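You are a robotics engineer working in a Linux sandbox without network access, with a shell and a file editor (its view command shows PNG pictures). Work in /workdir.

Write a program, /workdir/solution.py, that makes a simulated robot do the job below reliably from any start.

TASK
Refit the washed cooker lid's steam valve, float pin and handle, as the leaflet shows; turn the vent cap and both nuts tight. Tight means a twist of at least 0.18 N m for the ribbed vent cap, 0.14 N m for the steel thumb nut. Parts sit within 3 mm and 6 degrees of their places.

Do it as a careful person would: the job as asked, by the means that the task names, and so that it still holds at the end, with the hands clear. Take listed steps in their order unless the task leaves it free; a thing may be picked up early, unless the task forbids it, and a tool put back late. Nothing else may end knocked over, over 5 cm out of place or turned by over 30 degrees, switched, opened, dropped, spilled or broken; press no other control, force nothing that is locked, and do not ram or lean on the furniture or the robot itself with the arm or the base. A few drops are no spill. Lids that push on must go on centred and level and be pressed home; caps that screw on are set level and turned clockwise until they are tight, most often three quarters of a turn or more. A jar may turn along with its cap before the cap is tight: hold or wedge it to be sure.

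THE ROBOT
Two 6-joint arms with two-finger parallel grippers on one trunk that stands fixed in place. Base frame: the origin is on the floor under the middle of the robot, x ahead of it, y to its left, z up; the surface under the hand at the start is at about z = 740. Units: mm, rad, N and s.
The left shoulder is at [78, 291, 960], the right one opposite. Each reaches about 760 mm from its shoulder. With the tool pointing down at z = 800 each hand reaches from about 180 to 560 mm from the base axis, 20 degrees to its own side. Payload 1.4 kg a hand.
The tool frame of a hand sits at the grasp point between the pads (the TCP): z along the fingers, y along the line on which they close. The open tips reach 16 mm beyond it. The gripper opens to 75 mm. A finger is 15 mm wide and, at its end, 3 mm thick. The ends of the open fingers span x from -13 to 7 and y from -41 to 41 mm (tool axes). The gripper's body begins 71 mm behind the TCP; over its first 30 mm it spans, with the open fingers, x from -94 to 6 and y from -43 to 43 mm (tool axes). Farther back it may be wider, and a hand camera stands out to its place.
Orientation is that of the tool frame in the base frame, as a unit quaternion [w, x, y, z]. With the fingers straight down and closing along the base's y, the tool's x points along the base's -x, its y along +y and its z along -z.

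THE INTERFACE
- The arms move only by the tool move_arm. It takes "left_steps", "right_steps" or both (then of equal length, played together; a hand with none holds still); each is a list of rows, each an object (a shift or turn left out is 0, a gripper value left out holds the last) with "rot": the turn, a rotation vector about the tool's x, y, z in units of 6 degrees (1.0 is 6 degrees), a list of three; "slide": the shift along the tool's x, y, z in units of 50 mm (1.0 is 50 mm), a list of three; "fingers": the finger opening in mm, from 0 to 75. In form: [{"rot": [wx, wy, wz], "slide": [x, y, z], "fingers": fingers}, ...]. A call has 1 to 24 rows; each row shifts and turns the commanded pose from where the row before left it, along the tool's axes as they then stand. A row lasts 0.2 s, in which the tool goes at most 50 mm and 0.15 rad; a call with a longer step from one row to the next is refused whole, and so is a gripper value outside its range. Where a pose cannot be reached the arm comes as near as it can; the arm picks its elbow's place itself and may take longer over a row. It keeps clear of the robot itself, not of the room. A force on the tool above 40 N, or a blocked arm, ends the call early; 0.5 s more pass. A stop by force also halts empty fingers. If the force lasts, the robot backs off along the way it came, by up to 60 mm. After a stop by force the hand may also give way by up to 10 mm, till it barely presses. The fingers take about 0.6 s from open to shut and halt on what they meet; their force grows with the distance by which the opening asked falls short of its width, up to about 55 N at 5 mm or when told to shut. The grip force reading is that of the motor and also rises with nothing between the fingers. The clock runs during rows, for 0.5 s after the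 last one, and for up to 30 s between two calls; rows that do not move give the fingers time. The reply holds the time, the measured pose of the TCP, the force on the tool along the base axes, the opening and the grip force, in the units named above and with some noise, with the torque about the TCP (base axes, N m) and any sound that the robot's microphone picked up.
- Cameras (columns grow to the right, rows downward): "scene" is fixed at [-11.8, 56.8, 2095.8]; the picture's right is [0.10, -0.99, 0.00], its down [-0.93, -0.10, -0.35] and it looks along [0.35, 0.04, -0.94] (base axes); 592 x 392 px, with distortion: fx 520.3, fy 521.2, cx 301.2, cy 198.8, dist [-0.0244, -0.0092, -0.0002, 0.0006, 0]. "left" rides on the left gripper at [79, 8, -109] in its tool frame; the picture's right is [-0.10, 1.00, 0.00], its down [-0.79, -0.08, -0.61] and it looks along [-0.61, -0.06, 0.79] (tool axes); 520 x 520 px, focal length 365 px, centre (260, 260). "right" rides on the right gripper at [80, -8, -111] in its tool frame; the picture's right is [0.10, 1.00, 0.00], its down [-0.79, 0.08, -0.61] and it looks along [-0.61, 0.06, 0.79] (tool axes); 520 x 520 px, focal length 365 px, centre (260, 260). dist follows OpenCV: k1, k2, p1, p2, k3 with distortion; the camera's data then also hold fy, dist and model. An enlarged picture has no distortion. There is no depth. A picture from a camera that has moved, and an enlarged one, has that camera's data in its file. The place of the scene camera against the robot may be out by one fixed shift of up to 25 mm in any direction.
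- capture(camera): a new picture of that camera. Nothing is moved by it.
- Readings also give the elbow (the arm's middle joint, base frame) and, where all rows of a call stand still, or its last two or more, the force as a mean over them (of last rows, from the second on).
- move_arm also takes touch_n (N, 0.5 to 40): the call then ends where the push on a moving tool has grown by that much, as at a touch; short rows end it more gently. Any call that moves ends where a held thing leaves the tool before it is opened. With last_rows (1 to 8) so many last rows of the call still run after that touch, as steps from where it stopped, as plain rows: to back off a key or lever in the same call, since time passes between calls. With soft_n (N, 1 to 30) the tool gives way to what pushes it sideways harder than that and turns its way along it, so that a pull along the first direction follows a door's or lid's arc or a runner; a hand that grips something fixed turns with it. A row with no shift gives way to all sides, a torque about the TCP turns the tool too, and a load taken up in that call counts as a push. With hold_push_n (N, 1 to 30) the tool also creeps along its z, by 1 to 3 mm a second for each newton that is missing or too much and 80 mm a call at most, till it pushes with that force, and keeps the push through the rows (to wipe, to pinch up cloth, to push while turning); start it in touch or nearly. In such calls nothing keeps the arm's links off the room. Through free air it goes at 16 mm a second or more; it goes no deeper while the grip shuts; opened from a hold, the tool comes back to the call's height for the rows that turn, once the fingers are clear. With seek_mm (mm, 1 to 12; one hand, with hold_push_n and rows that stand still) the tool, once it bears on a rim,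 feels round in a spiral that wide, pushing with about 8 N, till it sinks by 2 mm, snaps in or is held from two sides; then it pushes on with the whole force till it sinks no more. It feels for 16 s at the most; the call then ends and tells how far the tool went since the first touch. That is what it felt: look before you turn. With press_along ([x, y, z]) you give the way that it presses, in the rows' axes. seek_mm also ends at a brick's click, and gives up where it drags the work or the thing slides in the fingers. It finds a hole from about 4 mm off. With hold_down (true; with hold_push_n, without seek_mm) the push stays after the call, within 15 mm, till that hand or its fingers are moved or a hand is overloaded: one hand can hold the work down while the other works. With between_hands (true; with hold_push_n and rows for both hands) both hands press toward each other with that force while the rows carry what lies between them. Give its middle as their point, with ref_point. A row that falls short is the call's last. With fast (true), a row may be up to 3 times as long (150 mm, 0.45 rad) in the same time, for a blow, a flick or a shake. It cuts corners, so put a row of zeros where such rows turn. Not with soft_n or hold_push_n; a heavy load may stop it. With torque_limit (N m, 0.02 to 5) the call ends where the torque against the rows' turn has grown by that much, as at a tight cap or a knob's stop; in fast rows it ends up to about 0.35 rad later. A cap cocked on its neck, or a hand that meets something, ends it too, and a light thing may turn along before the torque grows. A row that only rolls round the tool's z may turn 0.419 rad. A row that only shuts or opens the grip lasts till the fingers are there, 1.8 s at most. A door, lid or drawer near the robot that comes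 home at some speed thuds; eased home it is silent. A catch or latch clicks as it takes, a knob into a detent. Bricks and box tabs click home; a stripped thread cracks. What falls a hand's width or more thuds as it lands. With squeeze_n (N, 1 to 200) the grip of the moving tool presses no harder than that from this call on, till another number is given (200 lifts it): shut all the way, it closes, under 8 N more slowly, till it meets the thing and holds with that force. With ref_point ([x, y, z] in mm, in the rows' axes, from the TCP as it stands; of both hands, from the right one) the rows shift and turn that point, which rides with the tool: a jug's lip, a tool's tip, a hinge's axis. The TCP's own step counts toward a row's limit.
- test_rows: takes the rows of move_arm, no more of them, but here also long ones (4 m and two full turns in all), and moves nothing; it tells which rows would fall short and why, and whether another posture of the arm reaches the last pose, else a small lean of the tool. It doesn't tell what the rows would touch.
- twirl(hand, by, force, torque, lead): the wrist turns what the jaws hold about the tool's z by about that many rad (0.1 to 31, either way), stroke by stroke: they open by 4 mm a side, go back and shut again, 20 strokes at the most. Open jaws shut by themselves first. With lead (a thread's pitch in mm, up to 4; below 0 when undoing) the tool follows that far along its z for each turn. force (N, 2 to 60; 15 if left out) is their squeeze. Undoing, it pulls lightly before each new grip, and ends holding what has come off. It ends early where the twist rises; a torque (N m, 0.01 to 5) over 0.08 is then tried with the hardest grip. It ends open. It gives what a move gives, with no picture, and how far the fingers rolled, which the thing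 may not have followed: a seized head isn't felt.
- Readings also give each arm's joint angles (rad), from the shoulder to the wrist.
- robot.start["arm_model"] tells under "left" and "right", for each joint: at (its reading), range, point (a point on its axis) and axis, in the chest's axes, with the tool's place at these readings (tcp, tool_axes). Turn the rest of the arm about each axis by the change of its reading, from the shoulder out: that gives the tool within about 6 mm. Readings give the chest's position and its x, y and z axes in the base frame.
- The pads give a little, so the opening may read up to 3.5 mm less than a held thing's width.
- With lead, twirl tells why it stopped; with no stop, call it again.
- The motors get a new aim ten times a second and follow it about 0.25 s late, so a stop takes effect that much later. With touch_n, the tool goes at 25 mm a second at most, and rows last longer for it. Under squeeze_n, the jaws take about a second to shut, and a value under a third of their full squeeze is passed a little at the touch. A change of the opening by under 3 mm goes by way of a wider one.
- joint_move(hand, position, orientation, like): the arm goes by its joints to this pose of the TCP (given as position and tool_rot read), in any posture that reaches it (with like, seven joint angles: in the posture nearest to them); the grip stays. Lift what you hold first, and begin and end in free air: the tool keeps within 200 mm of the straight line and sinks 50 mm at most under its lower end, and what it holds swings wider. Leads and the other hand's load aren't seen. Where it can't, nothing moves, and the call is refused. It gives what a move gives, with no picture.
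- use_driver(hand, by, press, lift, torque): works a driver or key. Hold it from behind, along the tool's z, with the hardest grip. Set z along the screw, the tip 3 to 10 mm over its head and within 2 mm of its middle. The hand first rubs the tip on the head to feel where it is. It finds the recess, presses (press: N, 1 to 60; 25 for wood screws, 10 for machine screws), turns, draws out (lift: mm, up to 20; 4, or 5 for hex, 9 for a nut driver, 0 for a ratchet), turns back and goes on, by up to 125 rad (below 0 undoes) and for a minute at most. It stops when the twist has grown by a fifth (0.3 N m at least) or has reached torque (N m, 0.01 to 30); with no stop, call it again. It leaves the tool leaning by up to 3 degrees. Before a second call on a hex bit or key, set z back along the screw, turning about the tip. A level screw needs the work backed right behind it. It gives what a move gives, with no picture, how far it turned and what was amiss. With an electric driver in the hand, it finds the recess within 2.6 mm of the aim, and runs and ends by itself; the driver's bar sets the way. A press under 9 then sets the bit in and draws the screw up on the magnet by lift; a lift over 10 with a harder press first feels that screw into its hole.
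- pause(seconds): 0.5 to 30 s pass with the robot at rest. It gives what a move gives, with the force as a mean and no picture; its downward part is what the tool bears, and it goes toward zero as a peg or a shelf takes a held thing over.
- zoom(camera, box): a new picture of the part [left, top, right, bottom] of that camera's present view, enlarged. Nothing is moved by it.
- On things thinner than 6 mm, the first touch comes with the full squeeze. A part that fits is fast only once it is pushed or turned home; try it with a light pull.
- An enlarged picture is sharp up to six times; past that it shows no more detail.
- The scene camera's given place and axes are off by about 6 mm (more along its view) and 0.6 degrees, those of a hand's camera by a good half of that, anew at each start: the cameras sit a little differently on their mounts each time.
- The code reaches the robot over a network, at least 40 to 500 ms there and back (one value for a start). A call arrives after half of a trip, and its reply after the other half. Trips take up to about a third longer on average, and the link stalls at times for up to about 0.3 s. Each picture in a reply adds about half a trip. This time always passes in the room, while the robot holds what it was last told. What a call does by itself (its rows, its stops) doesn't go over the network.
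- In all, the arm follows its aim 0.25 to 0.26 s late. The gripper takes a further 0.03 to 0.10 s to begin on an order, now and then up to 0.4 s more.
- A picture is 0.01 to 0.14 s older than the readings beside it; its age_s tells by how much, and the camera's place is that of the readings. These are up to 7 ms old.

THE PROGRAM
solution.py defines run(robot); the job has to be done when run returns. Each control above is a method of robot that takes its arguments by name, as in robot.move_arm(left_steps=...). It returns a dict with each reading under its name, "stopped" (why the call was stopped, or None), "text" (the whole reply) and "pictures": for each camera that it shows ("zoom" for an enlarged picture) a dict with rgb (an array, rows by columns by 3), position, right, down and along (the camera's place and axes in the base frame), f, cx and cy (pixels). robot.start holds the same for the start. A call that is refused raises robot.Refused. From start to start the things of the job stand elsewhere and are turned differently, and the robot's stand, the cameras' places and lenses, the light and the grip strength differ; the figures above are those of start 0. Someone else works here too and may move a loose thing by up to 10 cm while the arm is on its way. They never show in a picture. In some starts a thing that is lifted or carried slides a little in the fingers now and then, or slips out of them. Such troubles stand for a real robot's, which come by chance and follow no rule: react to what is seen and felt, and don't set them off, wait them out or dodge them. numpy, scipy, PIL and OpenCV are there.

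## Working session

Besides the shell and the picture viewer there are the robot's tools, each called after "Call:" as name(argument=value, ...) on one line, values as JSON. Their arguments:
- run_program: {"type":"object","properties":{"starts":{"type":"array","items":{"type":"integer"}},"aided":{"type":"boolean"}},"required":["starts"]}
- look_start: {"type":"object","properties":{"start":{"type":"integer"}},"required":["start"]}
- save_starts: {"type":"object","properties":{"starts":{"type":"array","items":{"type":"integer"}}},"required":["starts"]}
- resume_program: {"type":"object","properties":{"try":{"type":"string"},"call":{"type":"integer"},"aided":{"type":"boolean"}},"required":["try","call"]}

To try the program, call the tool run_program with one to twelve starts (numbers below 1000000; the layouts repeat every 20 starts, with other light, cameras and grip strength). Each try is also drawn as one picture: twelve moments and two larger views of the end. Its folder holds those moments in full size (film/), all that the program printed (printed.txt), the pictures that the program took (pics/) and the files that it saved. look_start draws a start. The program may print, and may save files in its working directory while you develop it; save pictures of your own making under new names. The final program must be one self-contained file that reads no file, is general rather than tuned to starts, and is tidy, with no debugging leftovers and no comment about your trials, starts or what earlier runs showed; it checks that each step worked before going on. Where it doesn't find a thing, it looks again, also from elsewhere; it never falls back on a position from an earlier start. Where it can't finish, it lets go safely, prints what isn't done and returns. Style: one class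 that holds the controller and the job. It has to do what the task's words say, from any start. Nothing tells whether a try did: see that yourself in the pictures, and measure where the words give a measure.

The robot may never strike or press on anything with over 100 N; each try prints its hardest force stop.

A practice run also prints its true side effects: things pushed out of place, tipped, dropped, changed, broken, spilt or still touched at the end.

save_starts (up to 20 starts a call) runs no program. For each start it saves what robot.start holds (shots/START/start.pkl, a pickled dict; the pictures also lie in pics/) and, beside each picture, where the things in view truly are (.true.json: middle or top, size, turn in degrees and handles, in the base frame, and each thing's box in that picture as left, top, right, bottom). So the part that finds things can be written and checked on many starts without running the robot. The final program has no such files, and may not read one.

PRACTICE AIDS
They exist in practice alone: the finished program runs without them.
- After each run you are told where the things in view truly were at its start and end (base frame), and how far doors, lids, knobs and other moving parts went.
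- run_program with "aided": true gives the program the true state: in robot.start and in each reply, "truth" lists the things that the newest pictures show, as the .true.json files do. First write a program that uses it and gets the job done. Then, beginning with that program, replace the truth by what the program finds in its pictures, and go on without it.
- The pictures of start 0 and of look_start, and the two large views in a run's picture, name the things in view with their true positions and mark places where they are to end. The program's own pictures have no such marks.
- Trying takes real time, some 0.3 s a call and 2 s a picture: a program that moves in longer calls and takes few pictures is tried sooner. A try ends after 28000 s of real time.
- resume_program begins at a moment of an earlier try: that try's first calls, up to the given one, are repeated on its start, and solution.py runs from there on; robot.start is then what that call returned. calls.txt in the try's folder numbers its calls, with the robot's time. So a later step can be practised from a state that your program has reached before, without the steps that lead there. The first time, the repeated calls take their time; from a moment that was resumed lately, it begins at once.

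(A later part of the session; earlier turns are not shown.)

```bash
cd /workdir && cat src/40_room.py src/45_search.py
```

```text
    # The room, as solids to keep clear of.

    def grounds(self):
        """What things lie on: the table, the board, and the lid with its mat and cleats. Each comes with its pose."""
        table, board = TABLE_Z - PLATE_Z, BOARD_Z - PLATE_Z
        work = [block((*BOARD[0], table), (*BOARD[1], board)), block((*-MAT, table), (*MAT, board + 4)),
                block((-98, -34, table), (98, 34, -6)), block((-34, -123, table), (34, 123, -6)),
                block((*-PLATE, table), (*PLATE, 0))]
        return ([(np.eye(4), block((-500, -2000, 0), (2000, 2000, TABLE_Z)))]
                + [(self.lid, solid) for solid in work if self.lid is not None])

    def things(self, leave_out=None):
        """What stands up from the ground: the robot's trunk, the leaflet, the lid's fittings, the parts."""
        leaflet = block((0, -150, 0), (20, 410, 350))
        leaflet.pose = shift(200, 0, TABLE_Z - PLATE_Z) @ spin(Y, 37 * DEG) @ leaflet.pose
        work = [leaflet, drum(*NECK, 21.5, 0, 16), drum(*GUIDE, 9.5, 0, 13)] + [drum(*place, 3, 0, 18) for place in STUDS]
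        work += [drum(x, y, 13, BOARD_Z - PLATE_Z, BOARD_Z - PLATE_Z + height) for x, y, height in HOLDERS]
        return ([(np.eye(4), block((-500, -420, 0), (150, 420, 905)))]
                + [(self.lid, solid) for solid in work if self.lid is not None]
                + [(part.pose, solid) for part in self.parts for solid in part.solids
                   if part.pose is not None and part is not leave_out])

    def missing(self):
        return [part for part in self.parts if part.pose is None and all(arm.held is not part for arm in self.arms)]

    @staticmethod
    def distances(points, solids):
        """From each point to the nearest of the solids; below 0 inside one."""
        flat = np.ascontiguousarray(points.reshape(-1, 3).T, np.float32)
        nearest, low, high = np.full(flat.shape[1], 105, np.float32), flat.min(axis=1), flat.max(axis=1)
        for pose, solid in solids:
            pose, half = (pose @ solid.pose).astype(np.float32), solid.half.astype(np.float32)
            if norm(np.clip(pose[:3, 3], low, high) - pose[:3, 3]) < norm(half) + 50:
                local = np.abs(pose[:3, :3].T @ (flat - pose[:3, 3:]))
                beyond = (np.array([norm(local[:2], axis=0), local[Z]]) if solid.round else local) - half[:, None]
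                nearest = np.minimum(nearest, norm(np.maximum(beyond, 0), axis=0) + np.minimum(beyond.max(axis=0), 0))
        return nearest.reshape(points.shape[:-1])

    def clearance(self, poses, opening, part=None, hold=None):
        """The room round the hand at each pose. The part is no obstacle; with a hold, it rides along."""
        points = gripper_points(opening)
        if hold is not None:
            points = np.vstack([points, np.pad(apply(hold, part.points[::3]), ((0, 0), (0, 1)))])
        solids = self.grounds() + self.things(part)
        if self.missing():
            solids.append((np.eye(4), block((-500, -2000, 0), (2000, 2000, BOARD_Z + 45))))
        return np.concatenate([(self.distances(apply(poses[k:k + 150], points[:, :3]), solids) - points[:, 3]).min(axis=1)
                               for k in range(0, len(poses), 150)])

    def ground_under(self, points):
        """The height of the table, board or lid at these places."""
        local = apply(inv(self.lid), points)[:, :2]
        on_board = ((local > BOARD[0]) & (local < BOARD[1])).all(axis=1)
        return np.select([(np.abs(local) < PLATE).all(axis=1), (np.abs(local) < MAT).all(axis=1), on_board],
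                         [PLATE_Z, BOARD_Z + 4, BOARD_Z], TABLE_Z)

    @staticmethod
    def resting(part, attitudes, x, y, ground):
        """The part in these attitudes, with its middle over (x, y) and its lowest point on the ground."""
        middle, lowest = apply(attitudes, part.middle)[..., 0, :], apply(attitudes, part.points)[..., Z].min(axis=-1)
        return shift(x - middle[..., X], y - middle[..., Y], ground - lowest) @ attitudes

    def vantages(self, arm, point, distance, headings, tilts, cants=0.0):
        """Poses from which the camera sees the point at that distance, beyond the fingertips."""
        spot = apply(arm.eye_error @ arm.mount, np.multiply.outer(distance, unit(np.array([0, -0.33, 1])))).squeeze()
        return (shift(*point.T) @ self.pointing(self.bearing(arm, point) + headings, tilts) @ spin(X, cants)
                @ shift(*-spot.T))

    # Calibration.

    def find_lid(self, arm):
        """Looks over the table for the lid, which from then on gives the measure for all places."""
        for x, y, tilt in ((530, 0, 15), (620, 0, 25), (440, 0, 10), (530, 200, 15), (530, -200, 15), (530, 0, 30)):
            self.travel(arm, self.vantages(arm, np.array([x, y, PLATE_Z]), 370, 0.0, tilt * DEG), OPEN)
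            view = self.look(arm)
            fit = self.locate(view, LID, [shift(x, y, PLATE_Z)], self.spread((5, 5, 6), 45), 70, reach=250, keep=4)
            fit = self.refine([(view, LID)], fit.pose, fit.pose, self.spread(8, 100))
            if fit.score > 0.55 and fit.marks > 80:
                errors = self.fit_errors(arm, [self.sighting(view, fit)], lid_known=False)
                seen = self.true_pose(arm, view.joints, errors) @ inv(view.tool) @ fit.pose
                self.lid = shift(seen[X, 3], seen[Y, 3], PLATE_Z)
                arm.sightings.append(self.sighting(view, fit))
                arm.errors = self.fit_errors(arm, arm.sightings)
                return
        raise Setback('the lid is not to be seen')

    def sighting(self, view, fit):
        """What a fit of the lid tells about the arm, weighted by the fit's and the arm's scatter."""
        lever = np.eye(6)
        lever[3:, :3] = np.cross(fit.pose[:3, 3] - view.tool[:3, 3], np.eye(3))
        scatter = inv(fit.certainty) + lever @ np.diag(self.spread(0.12, 0.5) ** 2) @ lever.T
        return Record(joints=view.joints, lid=inv(view.pose) @ fit.pose, weight=inv(np.linalg.cholesky(scatter)))

    def misfit(self, arm, sightings, errors, lid_known=True):
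        joints, lids, weights = (np.array([getattr(s, key) for s in sightings]) for key in ('joints', 'lid', 'weight'))
        seen = self.true_pose(arm, joints, errors) @ arm.eye_error @ arm.mount @ lids
        lid = self.lid if lid_known else shift(seen[0, X, 3], seen[0, Y, 3], PLATE_Z)
        return np.einsum('nij,nj->ni', weights, offset(lid, seen))

    def fit_errors(self, arm, sightings, lid_known=True):
        def misses(scaled):
            miss = self.misfit(arm, sightings, scaled * ARM_SPREAD, lid_known).ravel()
            return np.r_[miss / (1 + (miss / 4) ** 2) ** 0.25, scaled]
        return least_squares(misses, arm.errors / ARM_SPREAD).x * ARM_SPREAD

    def calibrate(self, arm):
        """Learns the arm's errors from views of the lid, and the camera's seat from views of the fingers."""
        self.call_on(arm)
        if self.lid is None:
            self.find_lid(arm)
        views = []
        for attempt in range(18):
            known = len(arm.sightings)
            self.travel(arm, self.fresh_vantage(arm, [view.joints for view in views]), (OPEN, OPEN, 24)[attempt % 3])
            views.append(self.look(arm))
            spread, tries = [(self.spread(4, 30), 70), (self.spread(2, 12), 30), (self.spread(1, 6), 10)][
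                (known > 0) + (known > 2)]
            fit = self.locate(views[-1], LID, [self.lid], spread, tries, keep=3)
            fit = self.refine([(views[-1], LID)], fit.pose, fit.pose, self.spread(8, 100), reaches=(5, 3, 2, 2))
            if fit.score > 0.55 and fit.marks > 80:
                arm.sightings.append(self.sighting(views[-1], fit))
                arm.errors = self.fit_errors(arm, arm.sightings)
            agreeing = norm(self.misfit(arm, arm.sightings, arm.errors), axis=1) < 5 if arm.sightings else []
            if sum(agreeing) >= 8:
                arm.sightings = [sighting for sighting, good in zip(arm.sightings, agreeing) if good]
                self.fit_fingers(arm, views)
                arm.errors = self.fit_errors(arm, arm.sightings)
                return
        raise Setback(f'the {arm.name} arm could not be calibrated')

    def fresh_vantage(self, arm, earlier):
        """A view of the lid in a posture unlike the earlier ones; nearer and bolder once the arm is known."""
        bold = min(1.0, (len(arm.sightings) + 0.5) / 3)
        headings, tilts, cants = self.random.uniform((-70, -25, -20), (70, 22, 20), (200, 3)).T * bold * DEG
        poses = self.vantages(arm, self.lid[:3, 3], 350 - 70 * bold, headings, tilts + 18 * DEG, cants)
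        fitness = np.minimum(self.leeway(arm, poses) - 0.1, (self.clearance(poses, OPEN) - 30) / 100)
        joints = self.joints_for(arm, poses) * (1, 1, 1, 1, 1.5, 0.6)
        novelty = norm(joints[:, None] - np.array(earlier) * (1, 1, 1, 1, 1.5, 0.6), axis=2).min(axis=1) if earlier else 0
        return poses[np.argmax(novelty + 20 * np.minimum(fitness, 0))]

    def fit_fingers(self, arm, views):
        views = views + [self.look(arm, apply(self.tool(arm), (0, 0, 0)), arm.opening + 30)]
        sights = [(Record(**{**vars(view), 'pose': arm.mount, 'mask': None}), finger_figure(view.opening))
                  for view in views]
        spread = self.spread(0.5, 3)
        starts = [self.locate(view, shape, [np.eye(4)], spread, 6) for view, shape in sights[:4]]
        fit = self.refine(sights, max(starts, key=lambda start: start.score).pose, np.eye(4), spread,
                          reaches=(8, 5, 3, 2, 2))
        if fit.score < 0.35:
            raise Setback(f'the {arm.name} fingers are not to be made out')
        arm.eye_error = inv(fit.pose)

    def centre_on_robot(self):
        """Shifts all places so that the two arms' bases are off by as little as can be."""
        away = np.mean([arm.errors[15:17] for arm in self.arms], axis=0)
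        self.lid = shift(*-away, 0) @ self.lid
        for arm in self.arms:
            arm.errors[15:17] -= away

    # Finding the parts.

    def search(self):
        """Looks over the table view by view, first round where a part was lost, until none is missing."""
        x, y = grid(np.arange(240, self.lid[X, 3] + 196, 20), self.lid[Y, 3] + np.arange(-400, 621, 20))
        cells = np.column_stack([x, y, np.zeros(len(x))])
        cells[:, Z] = self.ground_under(cells)
        weights = np.ones(len(cells))
        if self.lost_at is not None:
            weights /= 1 + (norm(cells[:, :2] - self.lost_at[:2], axis=1) / 70) ** 4
        for count in range(30):
            arm, pose = self.next_view(cells, weights)
            self.call_on(arm)
            self.travel(arm, pose, OPEN)
            view = self.look(arm)
            fading = np.where(self.covered(view.pose, cells), 0.1, 1)
            for spot in self.blobs(view, 0.33 if count < 12 else 0.2):
                known = self.things() + (self.grounds()[2:] if self.lost_at is None and count < 12 else [])
                away = norm(cells - spot, axis=1)
                if self.distances(spot[None], known)[0] < 9 or away.min() > 25:
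                    continue
                if self.shown(view, spot + arc(0, 0, 0, 20)) < 0.9 or not self.identify(arm, view, spot):
                    fading[away < 60] = np.maximum(fading[away < 60], 0.5)
                if not self.missing():
                    return
            weights *= fading
        names = ', '.join(part.name for part in self.missing())
        for part in self.parts:
            part.pose = part.pose if self.on_seat(part) else None
        raise Setback(f'not to be found: {names}')

    @staticmethod
    def covered(cameras, cells):
        """Which cells a camera sees well, clear of the fingers."""
        seen = apply(inv(cameras), cells)
        across, down = np.abs(seen[..., X]) / np.maximum(seen[..., Z], 1), seen[..., Y] / np.maximum(seen[..., Z], 1)
        steep = cameras[..., None, Z, 3] - cells[:, Z] > 0.62 * norm(seen, axis=-1)
        return (across < 0.55) & (down > -0.57) & (down < np.where(across < 0.13, 0.03, -0.2)) & (seen[..., Z] < 400) & steep

    def next_view(self, cells, weights):
        """The hand and its pose from which the most weight of cells is seen."""
        options = []
        for arm in self.arms:
            targets = cells[self.random.choice(len(cells), 400, p=weights / weights.sum())]
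            distances, headings, tilts = self.random.uniform((250, -45, -15), (370, 45, 40), (400, 3)).T
            poses = self.vantages(arm, targets, distances, headings * DEG, tilts * DEG)
            able = (self.leeway(arm, poses) > 0.08) & (self.clearance(poses, OPEN) > 30)
            gains = able * (self.covered(poses @ arm.eye_error @ arm.mount, cells) @ weights)
            options.append((gains.max() * (1 if arm is self.worker else 0.3), arm, poses[gains.argmax()]))
        return max(options, key=lambda option: option[0])[1:]

    def blobs(self, view, least):
        """The places in view where edges run all ways, as they do on small things; the clearest first."""
        free = ~cv2.dilate(view.mask.astype(np.uint8), np.ones((9, 9), np.uint8)).astype(bool)
        energy = 0
        for scale, blur in ((1, 5), (2, 6)):
            directions = self.gradients(view, scale).directions * free[::scale, ::scale, None]
            jumble = (cv2.GaussianBlur(norm(directions, axis=2), (0, 0), blur)
                      - norm(cv2.GaussianBlur(directions, (0, 0), blur), axis=2))
            energy = energy + cv2.resize(jumble, free.shape) / 2
        peaks = np.argwhere((energy == cv2.dilate(energy, np.ones((25, 25), np.uint8))) & (energy > least))
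        peaks = peaks[((peaks > 12) & (peaks < len(free) - 12)).all(axis=1)]
        for row, column in sorted(peaks, key=lambda peak: -energy[tuple(peak)]):
            ray = view.pose[:3, :3] @ unit(np.r_[(column, row) - view.centre, view.f])
            way = view.pose[:3, 3] + np.arange(100, 500, 2)[:, None] * ray
            near = self.distances(way, self.grounds() + self.things()) < 7
            if near.any() and ray[Z] < -0.55:
                yield way[near.argmax()]

    def identify(self, arm, wide, spot):
        """Looks closely at a spot, and gives its pose to the missing part that is seen there, if any."""
        finds = self.matches(wide, self.look(arm, spot, 130), spot)
        if finds:
            _, part, pose = max(finds, key=lambda find: find[0])
            if part.pose is None and self.distances(apply(pose, part.middle), self.things())[0] > 4:
                part.pose = pose
                self.log('FOUND', part.name, apply(pose, part.middle)[0], np.round(lean(pose) / DEG))
        return bool(finds)

    def matches(self, wide, close, spot):
        """The kinds of loose part that fit what is seen at the spot, each with its evidence and pose."""
        kinds = {part.kind: part for part in [part for part in self.parts if not self.on_seat(part)] + self.missing()}
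        red, dark, _, _ = self.shades(wide, close, [spot + arc(0, 0, 0, 14)])
        likely, finds = {'red': red > 0.03, 'black': dark < 1.6, 'steel': red < 0.4}, []
        for part in (part for part in kinds.values() if likely[part.colour]):
            view, spread = close if part.round else wide, self.spread(10, 12)
            fit = self.locate(view, part.shape, self.guesses(part, view, spot, 0), spread, reach=part.radius + 5, keep=3)
            if fit.score > 0.28 * part.clarity:
                guesses = self.guesses(part, view, apply(fit.pose, part.middle)[0], part.radius + 10)
                fit = self.locate(view, part.shape, guesses, spread, reach=0.3 * part.radius + 2, keep=5)
            pose = self.grounded(part, view, fit.pose)
            shades = self.shades(wide, view, [apply(fit.pose, hull_points([solid])) for solid in part.solids])
            colour = 'red' if shades[0] > 0.2 else part.colour if part.colour != 'red' else 'x'
            shown = self.shown(view, apply(fit.pose, part.points))
            self.note(part, fit, pose, shades, red, dark, shown)
            if fit.score > 0.68 * part.clarity and shown > 0.7 and pose is not None and colour == part.colour:
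                finds.append((fit.evidence / view.f, part, pose))
        return finds

    def guesses(self, part, view, spot, around):
        """The part in all its attitudes, with its middle in line with the spot, on each level found around there."""
        levels = np.unique(self.ground_under(spot + arc(0, 0, 0, around, pieces=8)))
        poses = np.vstack([self.resting(part, part.attitudes, *spot[:2], level) for level in levels])
        ray = (spot - view.pose[:3, 3]) / (spot[Z] - view.pose[Z, 3])
        return shift(*np.outer((1, 1, 0) * ray, apply(poses, part.middle)[:, 0, Z] - spot[Z])) @ poses

    def shown(self, view, points):
        """The share of these points that the picture shows."""
        columns, rows = np.clip(self.pixels(view, points) + 1, 0, len(view.rgb) + 1).astype(int).T
        return 1 - np.pad(view.mask, 1, constant_values=True)[rows, columns].mean()

    def note(self, part, fit, pose, *a):
        if fit.score > 0.4:
            self.log('  kind', part.name, round(fit.score, 2), round(fit.marks), pose is not None, np.round(a[0], 2), np.round(lean(fit.pose) / DEG), apply(fit.pose, part.middle)[0])

    def shades(self, wide, view, hulls):
        """The shares of red and of dark pixels within these hulls of points."""
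        inside = np.zeros(view.mask.shape, np.uint8)
        for hull in hulls:
            cv2.fillConvexPoly(inside, cv2.convexHull(np.clip(self.pixels(view, hull), -2e4, 2e4).astype(np.int32)), 1)
        red, green, _ = view.rgb[(inside > 0) & ~view.mask].T + 10.0
        black = np.median(wide.rgb[wide.mask, 1]) + 10
        return np.r_[(red > 1.6 * green).mean(), np.percentile(green, (20, 50, 90)) / black] if len(red) else np.zeros(4)

    def grounded(self, part, view, pose):
        """Slides a fitted pose along the line of sight onto the ground; None if that lies far off."""
        pose = self.levelled(pose)
        points, ray = apply(pose, part.points), unit(apply(pose, part.middle)[0] - view.pose[:3, 3])
        slides = [(level - points[:, Z].min()) / ray[Z] for level in np.unique(self.ground_under(points))]
        slide = min(slides, key=abs)
        return shift(*slide * ray) @ pose if abs(slide) < 14 else None

    @staticmethod
    def levelled(pose):
        """The pose without its slant, if that is slight."""
        return nudge(pose, np.r_[np.cross(pose[:3, Z], (0, 0, 1)), 0, 0, 0]) if lean(pose) < 3.5 * DEG else pose

    def lose(self, part, place, why):
        part.pose, self.lost_at = None, place[:3, 3]
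        raise Setback(f'the {part.name} {why}')
```

```bash
cd /workdir && cat src/50_plan.py src/90_tail.py; cat dev/devmix.py dev/t_s.py dev/pl.py dev/truthinit.py dev/sr.py dev/vv.py
```

```text
    # Planning: which hand takes a part how, and whether it must be set down on the way.

    def ratings(self, arm, part, tools, openings, least=0.7):
        """How well the hand can be at these poses, and come to them, with its fingers so far open."""
        leeway, room = np.full((2, *tools.shape[:-2]), -1.0)
        down = tools[..., Z, Z] < -0.25
        leeway[down] = np.minimum(self.leeway(arm, tools[down]), self.leeway(arm, shift(0, 0, 35) @ tools[down]) + 0.05)
        for opening in np.unique(openings):
            able = (leeway > 0) & (openings == opening)
            room[able] = np.inf
            for back in (0, 25):
                if able.any():
                    room[able] = np.minimum(room[able], self.clearance(tools[able] @ shift(0, 0, -back), opening, part))
                    able &= room > least
        rating = 1.2 * np.sqrt(np.clip(leeway / 0.25, 0, 1)) + np.minimum(room, 3) / 3 - 2.2
        return np.where(room > least, rating - 0.15 * np.abs(self.joints_for(arm, tools)[..., 5]), -np.inf)

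    def station(self, part, poses, gap, costs=0.0):
        """Poses of the part that serve alike, with each hand's best one and its rating for each grasp."""
        tools, openings = poses @ part.grasps[:, None], np.minimum(OPEN, part.widths + 2 * gap)[:, None]
        ratings = np.array([self.ratings(arm, part, tools, openings) for arm in self.arms]) - costs
        return Record(poses=poses, costs=costs, best=ratings.argmax(axis=2), rating=ratings.max(axis=2))

    def departure(self, part, pose):
        """The station where the part is taken up; a tight fit of the open fingers counts less."""
        wide, narrow = (self.station(part, pose @ part.likenesses, gap, cost) for gap, cost in ((7, 0), (4, 0.6)))
        roomy = wide.rating > narrow.rating
        return Record(poses=wide.poses, best=np.where(roomy, wide.best, narrow.best), gap=np.where(roomy, 7, 4),
                      rating=np.maximum(wide.rating, narrow.rating))

    def landings(self, part, attitude, spot):
        """The poses from which the part comes to rest in this attitude when let go, and the cost of their slant."""
        attitudes = (attitude @ part.likenesses[:, None] @ part.leans).reshape(-1, 4, 4)
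        return self.resting(part, attitudes, *spot), 2 * np.tile(lean(part.leans), len(part.likenesses))

    def seatings(self, part):
        """The poses in which the hand may leave the part on its seat."""
        return shift(0, 0, max(1, part.rest - 2)) @ self.lid @ part.seat @ part.likenesses

    def link(self, part, start, end):
        """The best move of the part from one station to another."""
        values = start.rating + end.rating + part.merits
        hand, grasp = best = np.unravel_index(values.argmax(), values.shape)
        return Record(value=values[best], arm=self.arms[hand], width=part.widths[grasp], gap=start.gap[best], end=end,
                      grasp=part.likenesses[start.best[best]] @ part.grasps[grasp], final=False)

    def free_spots(self, part, count):
        """Flat, free places near the robot where the part can be set down."""
        x, y = grid(np.arange(320, 620, 20), np.arange(-360, 440, 20))
        size = np.hypot(*part.points[:, :2].T).max()
        spots = np.column_stack([x, y, np.zeros(len(x))])
        spots[:, Z] = self.ground_under(spots)
        around = spots[:, None] + arc(0, 0, 0, size + 12, pieces=12)
        flat = (self.ground_under(around.reshape(-1, 3)).reshape(len(spots), -1) == spots[:, 2:]).all(axis=1)
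        room = self.distances(spots + (0, 0, 8), self.things(part) + self.grounds()[2:]) - size
        costs = np.hypot(x - 365, 0.3 * y) + 4 * np.maximum(45 - room, 0) + 1e4 * (~flat | (room < 12))
        chosen = []
        for _ in range(count):
            chosen.append(spots[costs.argmin()])
            costs = costs + 1e3 * (norm(spots - chosen[-1], axis=1) < 130)
        return chosen

    def plan(self, part):
        """The first move on the best way of the part to its seat."""
        start = self.departure(part, part.pose)
        seat = self.station(part, self.seatings(part), 4)
        direct = self.link(part, start, seat)
        direct.final = True
        if direct.value > -2.3:
            return direct
        attitudes = turns(Z, 0, 1 if part.round else 180, 30)
        if part.round and lean(part.pose) > 45 * DEG:
            attitudes = np.vstack([attitudes, turns(Z, 0, 360, 30) @ spin(Y, np.pi / 2)])
        stops = [(attitude, spot) for spot in self.free_spots(part, 3 if len(attitudes) < 7 else 2) for attitude in attitudes]
        arrivals = [self.station(part, poses, 4, costs) for poses, costs in (self.landings(part, *stop) for stop in stops)]
        departures = [self.departure(part, self.resting(part, attitude, *spot)) for attitude, spot in stops]
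        onward = np.array([self.link(part, departure, seat).value for departure in departures])
        between = np.array([[self.link(part, departure, arrival).value for arrival in arrivals] for departure in departures])
        for _ in range(3):
            onward = np.maximum(onward, (between + onward).max(axis=1) - 1)
        moves = [self.link(part, start, arrival) for arrival in arrivals]
        values = [move.value + rest - 1 for move, rest in zip(moves, onward)]
        if max(values) > direct.value:
            return moves[int(np.argmax(values))]
        if not np.isfinite(direct.value):
            raise Setback(f'no hand can take the {part.name} where it lies')
        return direct


def run(robot):
    LidFitter(robot).run()
# dev-only mixin: logging, pictures with overlays, checkpoints
import pickle,time,os,json,numpy as np,cv2
np.set_printoptions(precision=2,suppress=True,linewidth=220)
class Count:
    def __init__(s,robot,owner): s._r=robot;s._o=owner;s.start=robot.start;s.Refused=robot.Refused;s.n=0
    def __getattr__(s,k):
        f=getattr(s._r,k)
        def g(**a):
            r=f(**a);s.n+=1
            if r.get('truth'): s._o.truth=r['truth']
            if k not in('zoom','capture'):
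                h=a.get('hand') or ('left' if 'left_steps' in a else 'right')
                if r.get('stopped') or 'sound' in r['text'].lower() or 'hear' in r['text'].lower() or k=='twirl': s._o.log('  CALL',k,'stopped:',r.get('stopped'),'|',[l for l in r['text'].split('\n') if not l.startswith(('left_','right_','chest','clock'))])
            return r
        return g
def make(Base,mod):
  class Dev(Base):
    def __init__(s,robot):
        s.f=open('log.txt','a');s.t0=time.time();s.truth=s.truth0=robot.start.get('truth');s.views=[];s.step='';s.last=None
        os.makedirs('v',exist_ok=True)
        c=Count(robot,s)
        if 'left' not in c.start.get('pictures',{}) or 'right' not in c.start['pictures']: c.start=dict(c.start,pictures=pickle.load(open('/workdir/shots/0/start.pkl','rb'))['pictures'])
        super().__init__(c)
    def log(s,*a): print(f'[{s.robot.n if hasattr(s,"robot") else 0} {time.time()-s.t0:.0f}s]',*a,file=s.f,flush=True)
    def look(s,arm,point=None,span=0.):
        s.flush();v=super().look(arm,point,span);v.id=s.robot.n;v.arm=arm.name;v.fits=[];v.lid=s.lid;v.point=point;v.step=s.step;v.read=arm.read;v.mount=arm.mount;v.reply={k:x for k,x in s.reply.items() if k.startswith(arm.name)};s.last=v;return v
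    def flush(s):
        v=s.last
        if v is not None:
            d={k:x for k,x in vars(v).items() if k not in('maps','mask','rgb')};d['png']=cv2.imencode('.png',v.rgb)[1]
            pickle.dump(d,open(f'v/{v.id:04d}.pkl','wb'))
        s.last=None
    def refine(s,sights,pose,guess,spread,screens=(),*a,**k):
        r=super().refine(sights,pose,guess,spread,screens,*a,**k)
        for v,shape in sights:
            if hasattr(v,'fits'):
                name='lid' if shape is mod['LID'] else next((p.name for p in s.parts if p.shape is shape),'other')
                v.fits.append(dict(name=name,pose=r.pose,score=r.score,spots=s.edge_marks(v,shape,r.pose,5,screens)[1].astype(np.float32)))
        return r
    def save_state(s,tag='',**extra):
        s.take(s.robot.pause(seconds=0.5))
        st=dict(lid=s.lid,arms=s.arms,worker=s.worker and s.worker.name,lost_at=s.lost_at,parts=[{k:x for k,x in vars(p).items() if k in('name','pose','tight')} for p in s.parts],n=s.robot.n,truth0=s.truth0,tag=tag,extra=extra)
        pickle.dump(st,open(f'state_{s.robot.n}_{s.reply["clock"]:.1f}.pkl','wb'));s.log('STATE',s.robot.n,tag)
    def resume(s):
        import glob,re
        s.n=int(re.search(r'start(\d+)',os.getcwd())[1]);s.tag=None;c=s.reply['clock']
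        if c<1: return False
        F=glob.glob(f'/workdir/runs/*_start{s.n}/state_*_*.pkl');path=min(F,key=lambda f:abs(float(f[:-4].split('_')[-1])-c))
        s.log('RESUME',path,c)
        st=pickle.load(open(path,'rb'));s.tag=st['tag'];s.extra=st['extra'];s.lid=st['lid'];s.arms=[type(a)(**{**vars(a),**vars(b)}) for a,b in zip(s.arms,st['arms'])];s.robot.n=st['n'];s.truth0=st['truth0']
        for p,d in zip(s.parts,st['parts']):
            for k,x in d.items():
                if k in('pose','tight'): setattr(p,k,x)
        s.worker=next((a for a in s.arms if a.name==st.get('worker')),None);s.lost_at=st.get('lost_at')
        for a in s.arms:
            if a.held is not None: a.held=next(p for p in s.parts if p.name==a.held.name)
        return True
  return Dev

import time,sys,os,re,traceback; sys.path.insert(0,'/workdir/dev')
import devmix,truthinit
def run(robot):
    s=devmix.make(LidFitter,globals())(robot);n=int(re.search(r'start(\d+)',os.getcwd())[1])
    try:
        for arm in s.arms[::-1]:
            s.step='cal';s.calibrate(arm);arm.calibrated=True;s.log('calibrated',arm.name,time.process_time())
        s.centre_on_robot();s.save_state('cal');s.step='search'
        try: s.prepare()
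        finally:
            s.log('searched',time.process_time());s.save_state('found')
    except Exception: s.log(traceback.format_exc())
    finally: s.flush()
import sys,pickle,time;sys.path.insert(0,'/workdir/dev');sys.path.insert(0,'/workdir')
from core import *
import core,truthinit
np.set_printoptions(precision=2,suppress=True,linewidth=200)
def ht(T): return f"h{np.arctan2(-T[0,1],T[1,1])/DEG:.0f} t{np.arctan2(np.cross(T[:3,1],[0,0,1])@T[:3,2],-T[2,2])/DEG:.0f}"+(f" c{np.arcsin(T[2,1])/DEG:.0f}" if abs(T[2,1])>.1 else '')
for n in map(int,sys.argv[1:]):
    s=LidFitter(Record(start=pickle.load(open(f'/workdir/shots/{n}/start.pkl','rb'))));s.lid=shift(*truthinit.LIDS[n],PLATE_Z);truthinit.init(s,vars(core),n)
    out=[];t0=time.time()
    for p in s.parts:
        o=[]
        for k in range(5):
            try: m=s.plan(p)
            except Setback as e: o.append('FAIL');break
            T=m.end.poses@m.grasp if False else m.end.poses@(inv(p.likenesses[0])@p.likenesses[0])
            G=m.grasp;L=[l for l in p.likenesses if np.abs(p.grasps-inv(l)@G).max(axis=(1,2)).min()<1e-6][0];g=inv(L)@G
            r=s.ratings(m.arm,p,m.end.poses@g,np.array(min(75,m.width+8)))-m.end.costs;E=m.end.poses[r.argmax()]
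            if m.value<-1.8 or not m.final or o: o.append(f"{m.arm.name[0]} {m.value:.1f} w{m.width:.0f}+{m.gap} {ht(p.pose@m.grasp)}>{ht(E@g)}"+('' if m.final else f" @{E[0,3]:.0f},{E[1,3]:.0f},{lean(E)/DEG:.0f}"))
            if m.final: break
            p.pose=m.end.poses[len(p.leans)//2]
        p.pose=s.lid@p.seat
        if o: out.append(p.name.split()[-1]+': '+' / '.join(o))
    print(n,f'{time.time()-t0:.0f}s',' | '.join(out),flush=True)
import numpy as np,pickle,json,glob
KEY={'sealing ring':'ring','valve body':'body','valve ball':'ball','vent cap':'cap','float pin':'pin','handle':'handle','left nut':'nut','right nut':'nut'}
LIDS={0:(565,17),1:(515,-33),2:(515,-133),3:(515,17),4:(615,-33),5:(515,17),6:(515,67),7:(515,-83),8:(665,-83),9:(515,67),10:(515,67),11:(515,-33),12:(515,17),13:(515,-33),14:(515,-83),15:(515,-33),16:(565,-83),17:(515,-83),18:(515,67),19:(515,-83)}
def truth(n):
    t=json.load(open(glob.glob(f'/workdir/shots/{n%20}/pics/*scene.true.json')[0]))
    return t if isinstance(t,list) else next(v for v in t.values() if isinstance(v,list) and v and isinstance(v[0],dict))
def init(s,M,n,off=(0,0,0)):
    """rough part poses from the saved truth"""
    T=truth(n);nuts=sorted([t for t in T if 'nut' in t['name']],key=lambda t:-t['centre'][1]);spin,shift,DEG=M['spin'],M['shift'],M['DEG']
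    for p in s.parts:
        t=nuts.pop(0) if 'nut' in p.name else next(t for t in T if KEY[p.name] in t['name'].split())
        tl=t['tilt']*DEG
        A=spin(2,t['yaw']*DEG)@(spin(0,tl) if p.name=='handle' and tl>1 else spin(1,tl if tl>1 and 'ball' not in p.name else 0))
        c=(p.points.min(0)+p.points.max(0))/2
        p.pose=shift(*(np.array(t['centre'])+off))@A@shift(*-c)
# sr.py RUN: found parts against the truth
import sys,glob,re,pickle,numpy as np;sys.path.insert(0,'/workdir/dev');sys.path.insert(0,'/workdir')
import truthinit,core
P=core.part_list()
for d in sorted(glob.glob(f'/workdir/runs/{sys.argv[1]}_start*')):
    n=int(d.split('start')[1]);T=truthinit.truth(n);L=open(d+'/log.txt').read()
    F=sorted(glob.glob(d+'/state_*.pkl'),key=lambda f:int(f.split('_')[-2]))
    if not F: print(n,L[-600:]);continue
    st=pickle.load(open(F[-1],'rb'));lid=next((t['centre'] for t in T if t['name']=='spare cooker lid'),(*truthinit.LIDS[n%20],0))
    off=np.r_[st['lid'][:2,3]-lid[:2],0];o=[]
    for p,q in zip(P,st['parts']):
        k=truthinit.KEY[p.name]
        if q['pose'] is None: o.append(k+' MISSING');continue
        c=core.apply(q['pose'],p.middle)[0]-off
        t=min((t for t in T if k in t['name'].split()),key=lambda t:np.linalg.norm(c-t['centre']));e=c-t['centre'];tl=core.lean(q['pose'])/core.DEG
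        o.append(f"{k} {np.linalg.norm(e[:2]):.0f}/{e[2]:.0f}"+(f" t{tl:.0f}({t['tilt']})" if k!='ball' and max(tl,t['tilt'])>0.5 else ''))
    print(n,'off',off[:2].round(),' | '.join(o),'|',re.findall(r'\[(\d+ \d+)s\] (?:calibrated left|searched) (\d+)',L),'TB '+L.strip().split('Traceback')[-1].split('\n')[-2 if L.endswith('\n\n') else -1][-90:] if 'Traceback' in L else '')
# vv.py run ids(comma, a-b ranges, or regex on step) [cols size] [raw]
import sys,glob,pickle,cv2,numpy as np,re
sys.path.insert(0,'/workdir/dev')
from show import sheet
def rundir(run): return sorted(glob.glob(f'/workdir/runs/{run}'+('' if 'start' in run else '*')))[0]
def loadv(f):
    d=pickle.load(open(f,'rb'));d['rgb']=cv2.imdecode(d['png'],1);return d
def overlay(d,best=True):
    im=d['rgb'].copy();B={}
    for f in d['fits']:
        if f['name'] not in B or f['score']>=B[f['name']]['score']-.03: B[f['name']]=f
    for f in B.values():
        if f['name']=='other' or f['score']<.3 and len(B)>2: continue
        for p in f['spots']: cv2.circle(im,tuple(np.round(p*8).astype(int)),6,(0,255,0) if f['name']!='lid' else (0,200,255),-1,cv2.LINE_AA,3)
    return im,' '.join(f"{k[:5]}{f['score']:.2f}" for k,f in B.items() if k!='other')
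if __name__=='__main__':
    ims,tags=[],[]
    for spec in sys.argv[1].split('+'):
        run,sel=spec.split(':')
        for f in sorted(glob.glob(rundir(run)+'/v/*.pkl')):
            i=int(f[-8:-4])
            if re.fullmatch(r'[\d,\-]+',sel):
                if not any(int(r.split('-')[0])<=i<=int(r.split('-')[-1]) for r in sel.split(',')): continue
                d=loadv(f)
            else:
                d=loadv(f)
                if not re.search(sel,d['step']): continue
            im,t=overlay(d);ims.append(d['rgb'] if 'raw' in sys.argv else im);tags.append(f"{i} {d['arm'][0]} {t}")
    sheet(ims[:48],'/tmp/a.png',int(sys.argv[2]) if len(sys.argv)>2 else 4,int(sys.argv[3]) if len(sys.argv)>3 else 400,tags)
```

```bash
cd /workdir && cat src/60_hand.py
```

```text
    # Picking up and putting down.

    def log(self, *words):
        pass

    def screens(self, but):
        """The figures that may hide something on the lid."""
        return [(part.shape, part.pose) for part in self.parts if part is not but and self.on_seat(part)]

    @staticmethod
    def align(part, pose, near):
        """The likeness of a part's pose that is nearest to another pose of it."""
        if not part.round:
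            poses = pose @ part.likenesses
            return poses[norm(offset(near, poses)[:, :3], axis=1).argmin()]
        if part.shape.ball:
            return frame(near[:3, :3], pose[:3, 3])
        axis = np.cross(near[:3, Z], pose[:3, Z])
        turn = unit(axis) * np.arctan2(norm(axis), near[:3, Z] @ pose[:3, Z])
        return nudge(near, np.r_[turn, pose[:3, 3] - near[:3, 3]])

    def sight(self, arm, part, pose, spread):
        """Where the hand's camera sees a part that should be near this pose."""
        view = self.look(arm, apply(pose, part.middle)[0], part.span + 3 * spread[3])
        fit = self.locate(view, part.shape, [pose], spread, 4, self.screens(part) + [(LID, self.lid)], 4 * spread[3])
        self.log('  sight', part.name, round(fit.score, 2), offset(pose, self.align(part, fit.pose, pose)) / self.spread(1, 1))
        return self.align(part, self.levelled(fit.pose), pose) if fit.score > 0.4 else None

    def pick(self, part):
        """Takes the part up, and returns the move that it is taken for."""
        for _ in range(3):
            move, planned = self.plan(part), part.pose
            arm = move.arm
            self.log('PLAN', part.name, arm.name, round(move.value, 2), 'final' if move.final else 'relay', move.width, move.gap)
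            self.call_on(arm)
            self.travel(arm, shift(0, 0, 30) @ planned @ move.grasp @ shift(0, 0, -25), move.width + 2 * move.gap)
            part.pose = self.sight(arm, part, planned, self.spread(3, (4, 4, 1.5)))
            if part.pose is None:
                self.lose(part, planned, 'is not where it was')
            if norm(offset(planned, part.pose) / self.spread(7, 7)) < 1:
                break
        self.steer(arm, part.pose @ move.grasp @ shift(0, 0, -25), 2, 3, 2)
        part.pose = self.sight(arm, part, part.pose, self.spread(2, (2, 2, 1.2)))
        if part.pose is None:
            self.lose(part, planned, 'is not where it was')
        self.steer(arm, part.pose @ move.grasp @ shift(0, 0, -8), 1.5, 2, 2)
        self.steer(arm, part.pose @ move.grasp, 1.2, 1.2)
        hold = inv(self.tool(arm)) @ part.pose
        self.clamp(arm, part, move.width)
        arm.held, arm.hold, part.pose = part, shift(0, -(hold @ np.r_[part.middle, 1])[Y], 0) @ hold, None
        self.glide(arm, shift(0, 0, 35) @ self.tool(arm))
        self.check_hold(arm)
        return move

    def clamp(self, arm, part, width):
        self.grip(arm, 0, rest=0, squeeze_n=200)
        self.log('  clamp', arm.opening, self.reply[f'{arm.name}_finger_force'])
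        if abs(arm.opening + 1 - width) > 4:
            raise Setback(f'the fingers missed the {part.name}')

    def check_hold(self, arm, view=None):
        """Measures how the part sits in the fingers."""
        part = arm.held
        view = view or self.look(arm, apply(self.tool(arm) @ arm.hold, part.middle)[0], part.span)
        inner = Record(**{**vars(view), 'pose': inv(view.tool) @ view.pose, 'mask': None if part.round else view.mask})
        screens = [(finger_screen(arm.opening), np.eye(4))]
        fit = self.locate(inner, part.shape, [arm.hold], self.spread((1.5, 3, 1.5), (2.5, 1.5, 2.5)), 5, screens)
        if fit.score < 0.55:
            wider = self.locate(inner, part.shape, [arm.hold], self.spread((3, 15, 3), (6, 1.5, 6)), 30, screens, keep=4)
            fit = wider if wider.score > fit.score + 0.05 else fit
        self.log('  hold', part.name, round(fit.score, 2), offset(arm.hold, self.align(part, fit.pose, arm.hold)) / self.spread(1, 1), fit.pose[:3, 3])
        if fit.score < 0.33 or arm.opening < 4:
            raise Setback(f'the {part.name} is not to be seen in the fingers')
        arm.hold = self.align(part, fit.pose, arm.hold)

    def approach(self, arm, poses, costs=0.0):
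        """The best pose of the tool to bring what it holds to one of these poses."""
        tools = poses @ inv(arm.hold)
        ratings = self.ratings(arm, arm.held, tools, np.array(arm.opening + 9), -2.5) - costs
        if not np.isfinite(ratings.max()):
            raise Setback(f'the {arm.held.name} sits badly in the fingers')
        return tools[ratings.argmax()]

    def let_go(self, arm):
        """Opens the fingers a little and draws them back and up."""
        arm.held = arm.hold = None
        self.grip(arm, arm.opening + 10)
        self.glide(arm, self.tool(arm) @ shift(0, 0, -22), rest=0)
        self.glide(arm, shift(0, 0, 35) @ self.tool(arm), pace=12)

    def set_down(self, arm, poses, costs):
        """Lays the held part down in one of these poses, to be looked for there."""
        self.travel(arm, shift(0, 0, 30) @ self.approach(arm, poses, costs))
        self.check_hold(arm)
        goal = self.approach(arm, poses, costs)
        if norm(offset(self.tool(arm), goal) / self.spread(12, 45)) > 1:
            self.travel(arm, shift(0, 0, 30) @ goal)
        self.steer(arm, shift(0, 0, 7) @ goal, 4, 1.5, 2)
        self.glide(arm, shift(0, 0, -1.5) @ goal, pace=3)
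        self.lost_at = goal[:3, 3]
        self.let_go(arm)

    # Seating.

    def misplacement(self, part, pose, lid=None):
        """The turn and shift of a part from its seat."""
        seat = self.align(part, (self.lid if lid is None else lid) @ part.seat, pose)
        return offset(seat, pose)

    def on_seat(self, part):
        """Whether the part is known to sit in its place, or on its thread if it is not tight yet."""
        if part.pose is None:
            return False
        miss = self.misplacement(part, part.pose)
        allowed = part.rest + 2.5 if part.twist and not part.tight else 2.2
        return norm(miss[:3]) < 5 * DEG and norm(miss[3:5]) < 2.5 and abs(miss[5]) < allowed

    def sight_seat(self, arm, lid):
        """Measures the held part and the lid from one standpoint; returns the lid's pose as seen from there."""
        part = arm.held
        held, seat = apply(self.tool(arm) @ arm.hold, part.middle)[0], (lid @ part.seat)[:3, 3]
        views = [self.look(arm), self.look(arm, (held + seat) / 2, part.span + norm(held - seat))]
        self.check_hold(arm, views[1])
        return self.fit_lid(views, lid, self.screens(part) + [(part.shape, views[1].tool @ arm.hold)])

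    def fit_lid(self, views, lid, screens):
        """The lid's pose in a whole view and a close one; the parts on it move with it."""
        spread = self.spread(0.4, 2.5)
        first = self.refine([(views[0], LID)], lid, self.lid, spread, screens)
        fit = self.refine([(view, LID) for view in views], first.pose, self.lid, spread, screens, (6, 4, 3, 2, 2))
        self.log('  lid', round(first.score, 2), round(fit.score, 2), offset(self.lid, fit.pose) / self.spread(1, 1))
        if fit.score < 0.3:
            raise Setback('the lid is not to be made out')
        return fit.pose

    def insert(self, arm):
        """Steers the held part over its seat by sight and lowers it, anew until it is seen to go in."""
        part, lid = arm.held, self.lid
        near = self.approach(arm, self.seatings(part))

        def over(height, aside=(0, 0)):
            return shift(*aside, height) @ self.align(part, lid @ part.seat, near @ arm.hold) @ inv(arm.hold)

        self.travel(arm, over(part.top + 22))
        lid = self.sight_seat(arm, lid)
        if self.leeway(arm, over(0)) < -0.03 or self.clearance(over(part.rest)[None], arm.opening, part)[0] < -2.5:
            near = self.approach(arm, self.seatings(part))
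            self.travel(arm, over(part.top + 22))
        self.steer(arm, over(part.top + 12), 2, 3, 2)
        for attempt in range(8):
            for _ in range(3):
                self.steer(arm, over(part.top + 5), 0.7, 2)
                lid = self.sight_seat(arm, lid)
                miss = self.misplacement(part, self.tool(arm) @ arm.hold, lid)
                self.log('  miss', miss / self.spread(1, 1))
                if norm(miss[3:5]) < 1.2 and norm(miss[:3]) < 1.5 * DEG:
                    break
            aside = 1.3 * (attempt > 1) * np.array([np.cos(2.4 * attempt), np.sin(2.4 * attempt)])
            if part.top > part.mouth:
                self.steer(arm, over(part.mouth + 4, aside), 0.8, 2, 3)
            self.glide(arm, over(part.mouth - 7, aside), pace=3)
            lid = self.sight_seat(arm, lid)
            seen = self.tool(arm) @ arm.hold
            height = (apply(seen, part.points) - apply(self.align(part, lid @ part.seat, seen), part.points))[:, Z].max()
            self.log('PECK', part.name, attempt, round(height - part.mouth, 1), self.misplacement(part, seen, lid) / self.spread(1, 1), self.reply[f'{arm.name}_contact_force'])
            if height < part.mouth - 2.3:
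                self.glide(arm, over(part.rest - 2), pace=4)
                self.let_go(arm)
                return
            self.glide(arm, shift(0, 0, part.top - height + 8) @ self.tool(arm))
        raise Setback(f'the {part.name} will not go in')

    def inspect(self, part):
        """Measures a part against the lid, from further standpoints as long as it does not seem seated."""
        arm, seat, earlier = self.worker, self.lid @ part.seat, []
        middle, part.pose = apply(seat, part.middle)[0], None
        for _ in range(3):
            headings, tilts = self.random.uniform((-70, -10), (70, 45), (300, 2)).T * DEG
            poses = self.vantages(arm, middle, 215, headings, tilts)
            costs = np.abs(tilts - 15 * DEG) + 0.5 * norm(offset(self.tool(arm), poses)[:, :3], axis=1)
            for pose in earlier:
                costs += 4 * np.maximum(0.6 - norm(offset(pose, poses)[:, :3], axis=1), 0)
            for shape, at in self.screens(part):
                eyes = apply(inv(at) @ poses @ arm.mount, (0, 0, 0))[:, 0]
                costs += 0.7 * self.hidden(shape, np.repeat(apply(inv(at), middle), len(eyes), axis=0), eyes)
            costs += 100 * ((self.leeway(arm, poses) < 0.05) | (self.clearance(poses, OPEN) < 20))
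            earlier.append(poses[costs.argmin()])
            self.travel(arm, earlier[-1], OPEN)
            views = [self.look(arm), self.look(arm, middle, part.span + 25)]
            lid = self.fit_lid(views, self.lid, self.screens(part) + [(part.shape, seat)])
            seen = lid @ inv(self.lid)
            screens = [(shape, seen @ at) for shape, at in self.screens(part)] + [(LID, lid)]
            guesses = [shift(0, 0, height) @ seen @ seat for height in {0, part.rest, part.mouth}]
            fit = self.locate(views[1], part.shape, guesses, self.spread(4, (1.5, 1.5, 4)), 4, screens, keep=3)
            self.log('INSPECT', part.name, round(fit.score, 2), round(fit.marks), self.misplacement(part, fit.pose, lid) / self.spread(1, 1))
            if fit.score > 0.4:
                part.pose = inv(seen) @ fit.pose
            if self.on_seat(part):
                return
        if part.pose is None:
            self.lose(part, seat, 'is not to be seen on the lid')

    # Screwing.

    def plan_stroke(self, part):
        """The hand, its grasp and the turns of the part, clockwise, that make the best stroke."""
        headings, options = turns(Z, 180, -180, -7.5), []
        tools = self.lid @ part.seat @ headings @ part.grasps[:, None]
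        for arm in self.arms:
            able = np.isfinite(self.ratings(arm, part, tools, part.widths[:, None] + 12)) & (self.leeway(arm, tools) > 0.03)
            runs = np.zeros(able.shape, int)
            for k in range(1, len(headings)):
                runs[:, k] = (runs[:, k - 1] + 1) * able[:, k]
            values = np.where(runs > 4, 1.5 * np.log(runs + 0.1) + part.merits[:, None], -np.inf)
            grasp, last = np.unravel_index(values.argmax(), values.shape)
            options.append((values.max(), arm, grasp, headings[last + 1 - runs[grasp, last]:last + 1]))
        value, arm, grasp, stroke = max(options, key=lambda option: option[0])
        if not np.isfinite(value):
            raise Setback(f'no hand can turn the {part.name}')
        self.log('STROKE', arm.name, len(stroke) * 7.5 - 7.5, 'tilt', round(180 - lean(part.grasps[grasp]) / DEG), inv(part.grasps[grasp])[:3, 3])
        return arm, part.grasps[grasp], part.widths[grasp], stroke

    def screw(self, part):
        """Turns the cap or a nut stroke by stroke; once it resists, short slow turns try how tight it is."""
        arm, grasp, width, stroke = self.plan_stroke(part)
        half = len(stroke) // 2
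        trial = stroke[half] @ turns(Z, 0, -9, -2)
        place = shift(*part.pose[:3, 3])

        def twist():
            return self.reply[f'{arm.name}_moment'][Z]

        self.call_on(arm)
        self.travel(arm, shift(0, 0, 30) @ place @ stroke[half] @ grasp @ shift(0, 0, -25), width + 13)
        self.follow(arm, shift(0, 0, 30) @ place @ trial @ grasp @ shift(0, 0, -25), rest=3)
        idle, firm, turned, heading = twist(), 0, 0, half
        self.steer(arm, place @ stroke[half] @ grasp @ shift(0, 0, -25), 2, 3, 2)
        place = self.sight_axis(arm, part, place)
        self.steer(arm, place @ stroke[half] @ grasp @ shift(0, 0, -8), 1.5, 2, 2)
        while turned < (1.5 * part.turns + 1) * 360:
            path = trial if firm else stroke[heading:]
            self.steer(arm, place @ path[0] @ grasp, 1.2, 1.2, 3)
            self.clamp(arm, part, width)
            options = {'rest': 3} if firm else {'torque_limit': 1.5 * part.twist}
            stopped = self.follow(arm, shift(0, 0, -1) @ place @ path[1:] @ grasp, **options)
            firm = firm + 1 if stopped or twist() - idle > 1.25 * part.twist else 0
            reached = norm(offset(self.tool(arm), place @ stroke @ grasp)[:, :3], axis=1).argmin()
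            turned += max(7.5 * (reached - heading), 30)
            self.log('TURN', part.name, turned, 'firm', firm, bool(stopped), 'twist', round(twist(), 2), round(idle, 2), place[:3, 3] - (self.lid @ part.seat)[:3, 3], self.reply[f'{arm.name}_contact_force'])
            if firm == 3:
                part.tight = True
                self.let_go(arm)
                return
            heading = half if firm else 0
            self.grip(arm, width + 13, rest=0)
            way = np.linspace(reached, heading, abs(reached - heading) + 1).round().astype(int)
            self.follow(arm, shift(0, 0, 1) @ place @ stroke[way] @ grasp, rest=2)
            place = self.sight_axis(arm, part, place)
        raise Setback(f'the {part.name} turns without getting tight')

    def sight_axis(self, arm, part, place):
        """Where the part on its thread is seen to be now."""
        seen = self.sight(arm, part, place, self.spread(1, 1.5))
        if seen is None:
            raise Setback(f'the {part.name} is not to be seen on its thread')
        return shift(*seen[:3, 3])

    # The job.

    def prepare(self):
        for arm in self.arms[::-1]:
            if not arm.calibrated:
                self.calibrate(arm)
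                arm.calibrated = True
        self.centre_on_robot()
        if self.missing():
            self.search()
        left, right = self.parts[-2:]
        if left.pose[Y, 3] < right.pose[Y, 3] and not (self.on_seat(left) or self.on_seat(right)):
            left.pose, right.pose = right.pose, left.pose

    def advance(self, part):
        """Takes the part a step further: onto its seat, to a better place for that, or tight."""
        if self.on_seat(part):
            self.screw(part)
        else:
            part.tight = False
            move = self.pick(part)
            if not move.final:
                return self.set_down(move.arm, move.end.poses, move.end.costs)
            self.insert(move.arm)
        self.inspect(part)

    def recover(self):
        """Frees the working hand after a setback; what it still holds is set down."""
        arm = self.worker
        part, tool = arm.held, self.tool(arm)
        if part is not None and arm.opening > 4:
            self.glide(arm, shift(0, 0, 35) @ tool)
            attitudes = part.attitudes[::1 if part.round else 5]
            stops = [self.landings(part, attitude, spot) for spot in self.free_spots(part, 2) for attitude in attitudes
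                     if not 10 * DEG < lean(attitude) < 45 * DEG]
            poses, costs = (np.concatenate(column) for column in zip(*stops))
            return self.set_down(arm, poses, costs + lean(poses))
        if tool[Z, 3] < PLATE_Z + 80:
            self.let_go(arm)
        if part is not None:
            arm.held, arm.hold, self.lost_at = None, None, tool[:3, 3]
            if norm(tool[:2, 3] - (self.lid @ part.seat)[:2, 3]) < 25:
                self.inspect(part)

    def unfinished(self):
        return [part for part in self.parts if not self.on_seat(part) or part.twist and not part.tight]

    def run(self):
        troubled, setbacks = False, 0
        for _ in range(70):
            try:
                if troubled:
                    troubled = False
                    self.recover()
                self.prepare()
                if not self.unfinished():
                    break
                self.advance(self.unfinished()[0])
            except (Setback, self.robot.Refused) as trouble:
                print(f'Setback: {trouble}')
                self.log('SETBACK', trouble)
                troubled, setbacks = True, setbacks + 1
                if setbacks > 14:
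                    break
        self.stand_down()
        for part in self.unfinished():
            print(f'Not done: the {part.name}')

    def stand_down(self):
        """Lets go of anything still held and takes both hands clear."""
        for step in (self.recover, *[lambda arm=arm: self.park(arm) for arm in self.arms]):
            try:
                step()
            except (Setback, self.robot.Refused) as trouble:
                print(f'Setback: {trouble}')
```

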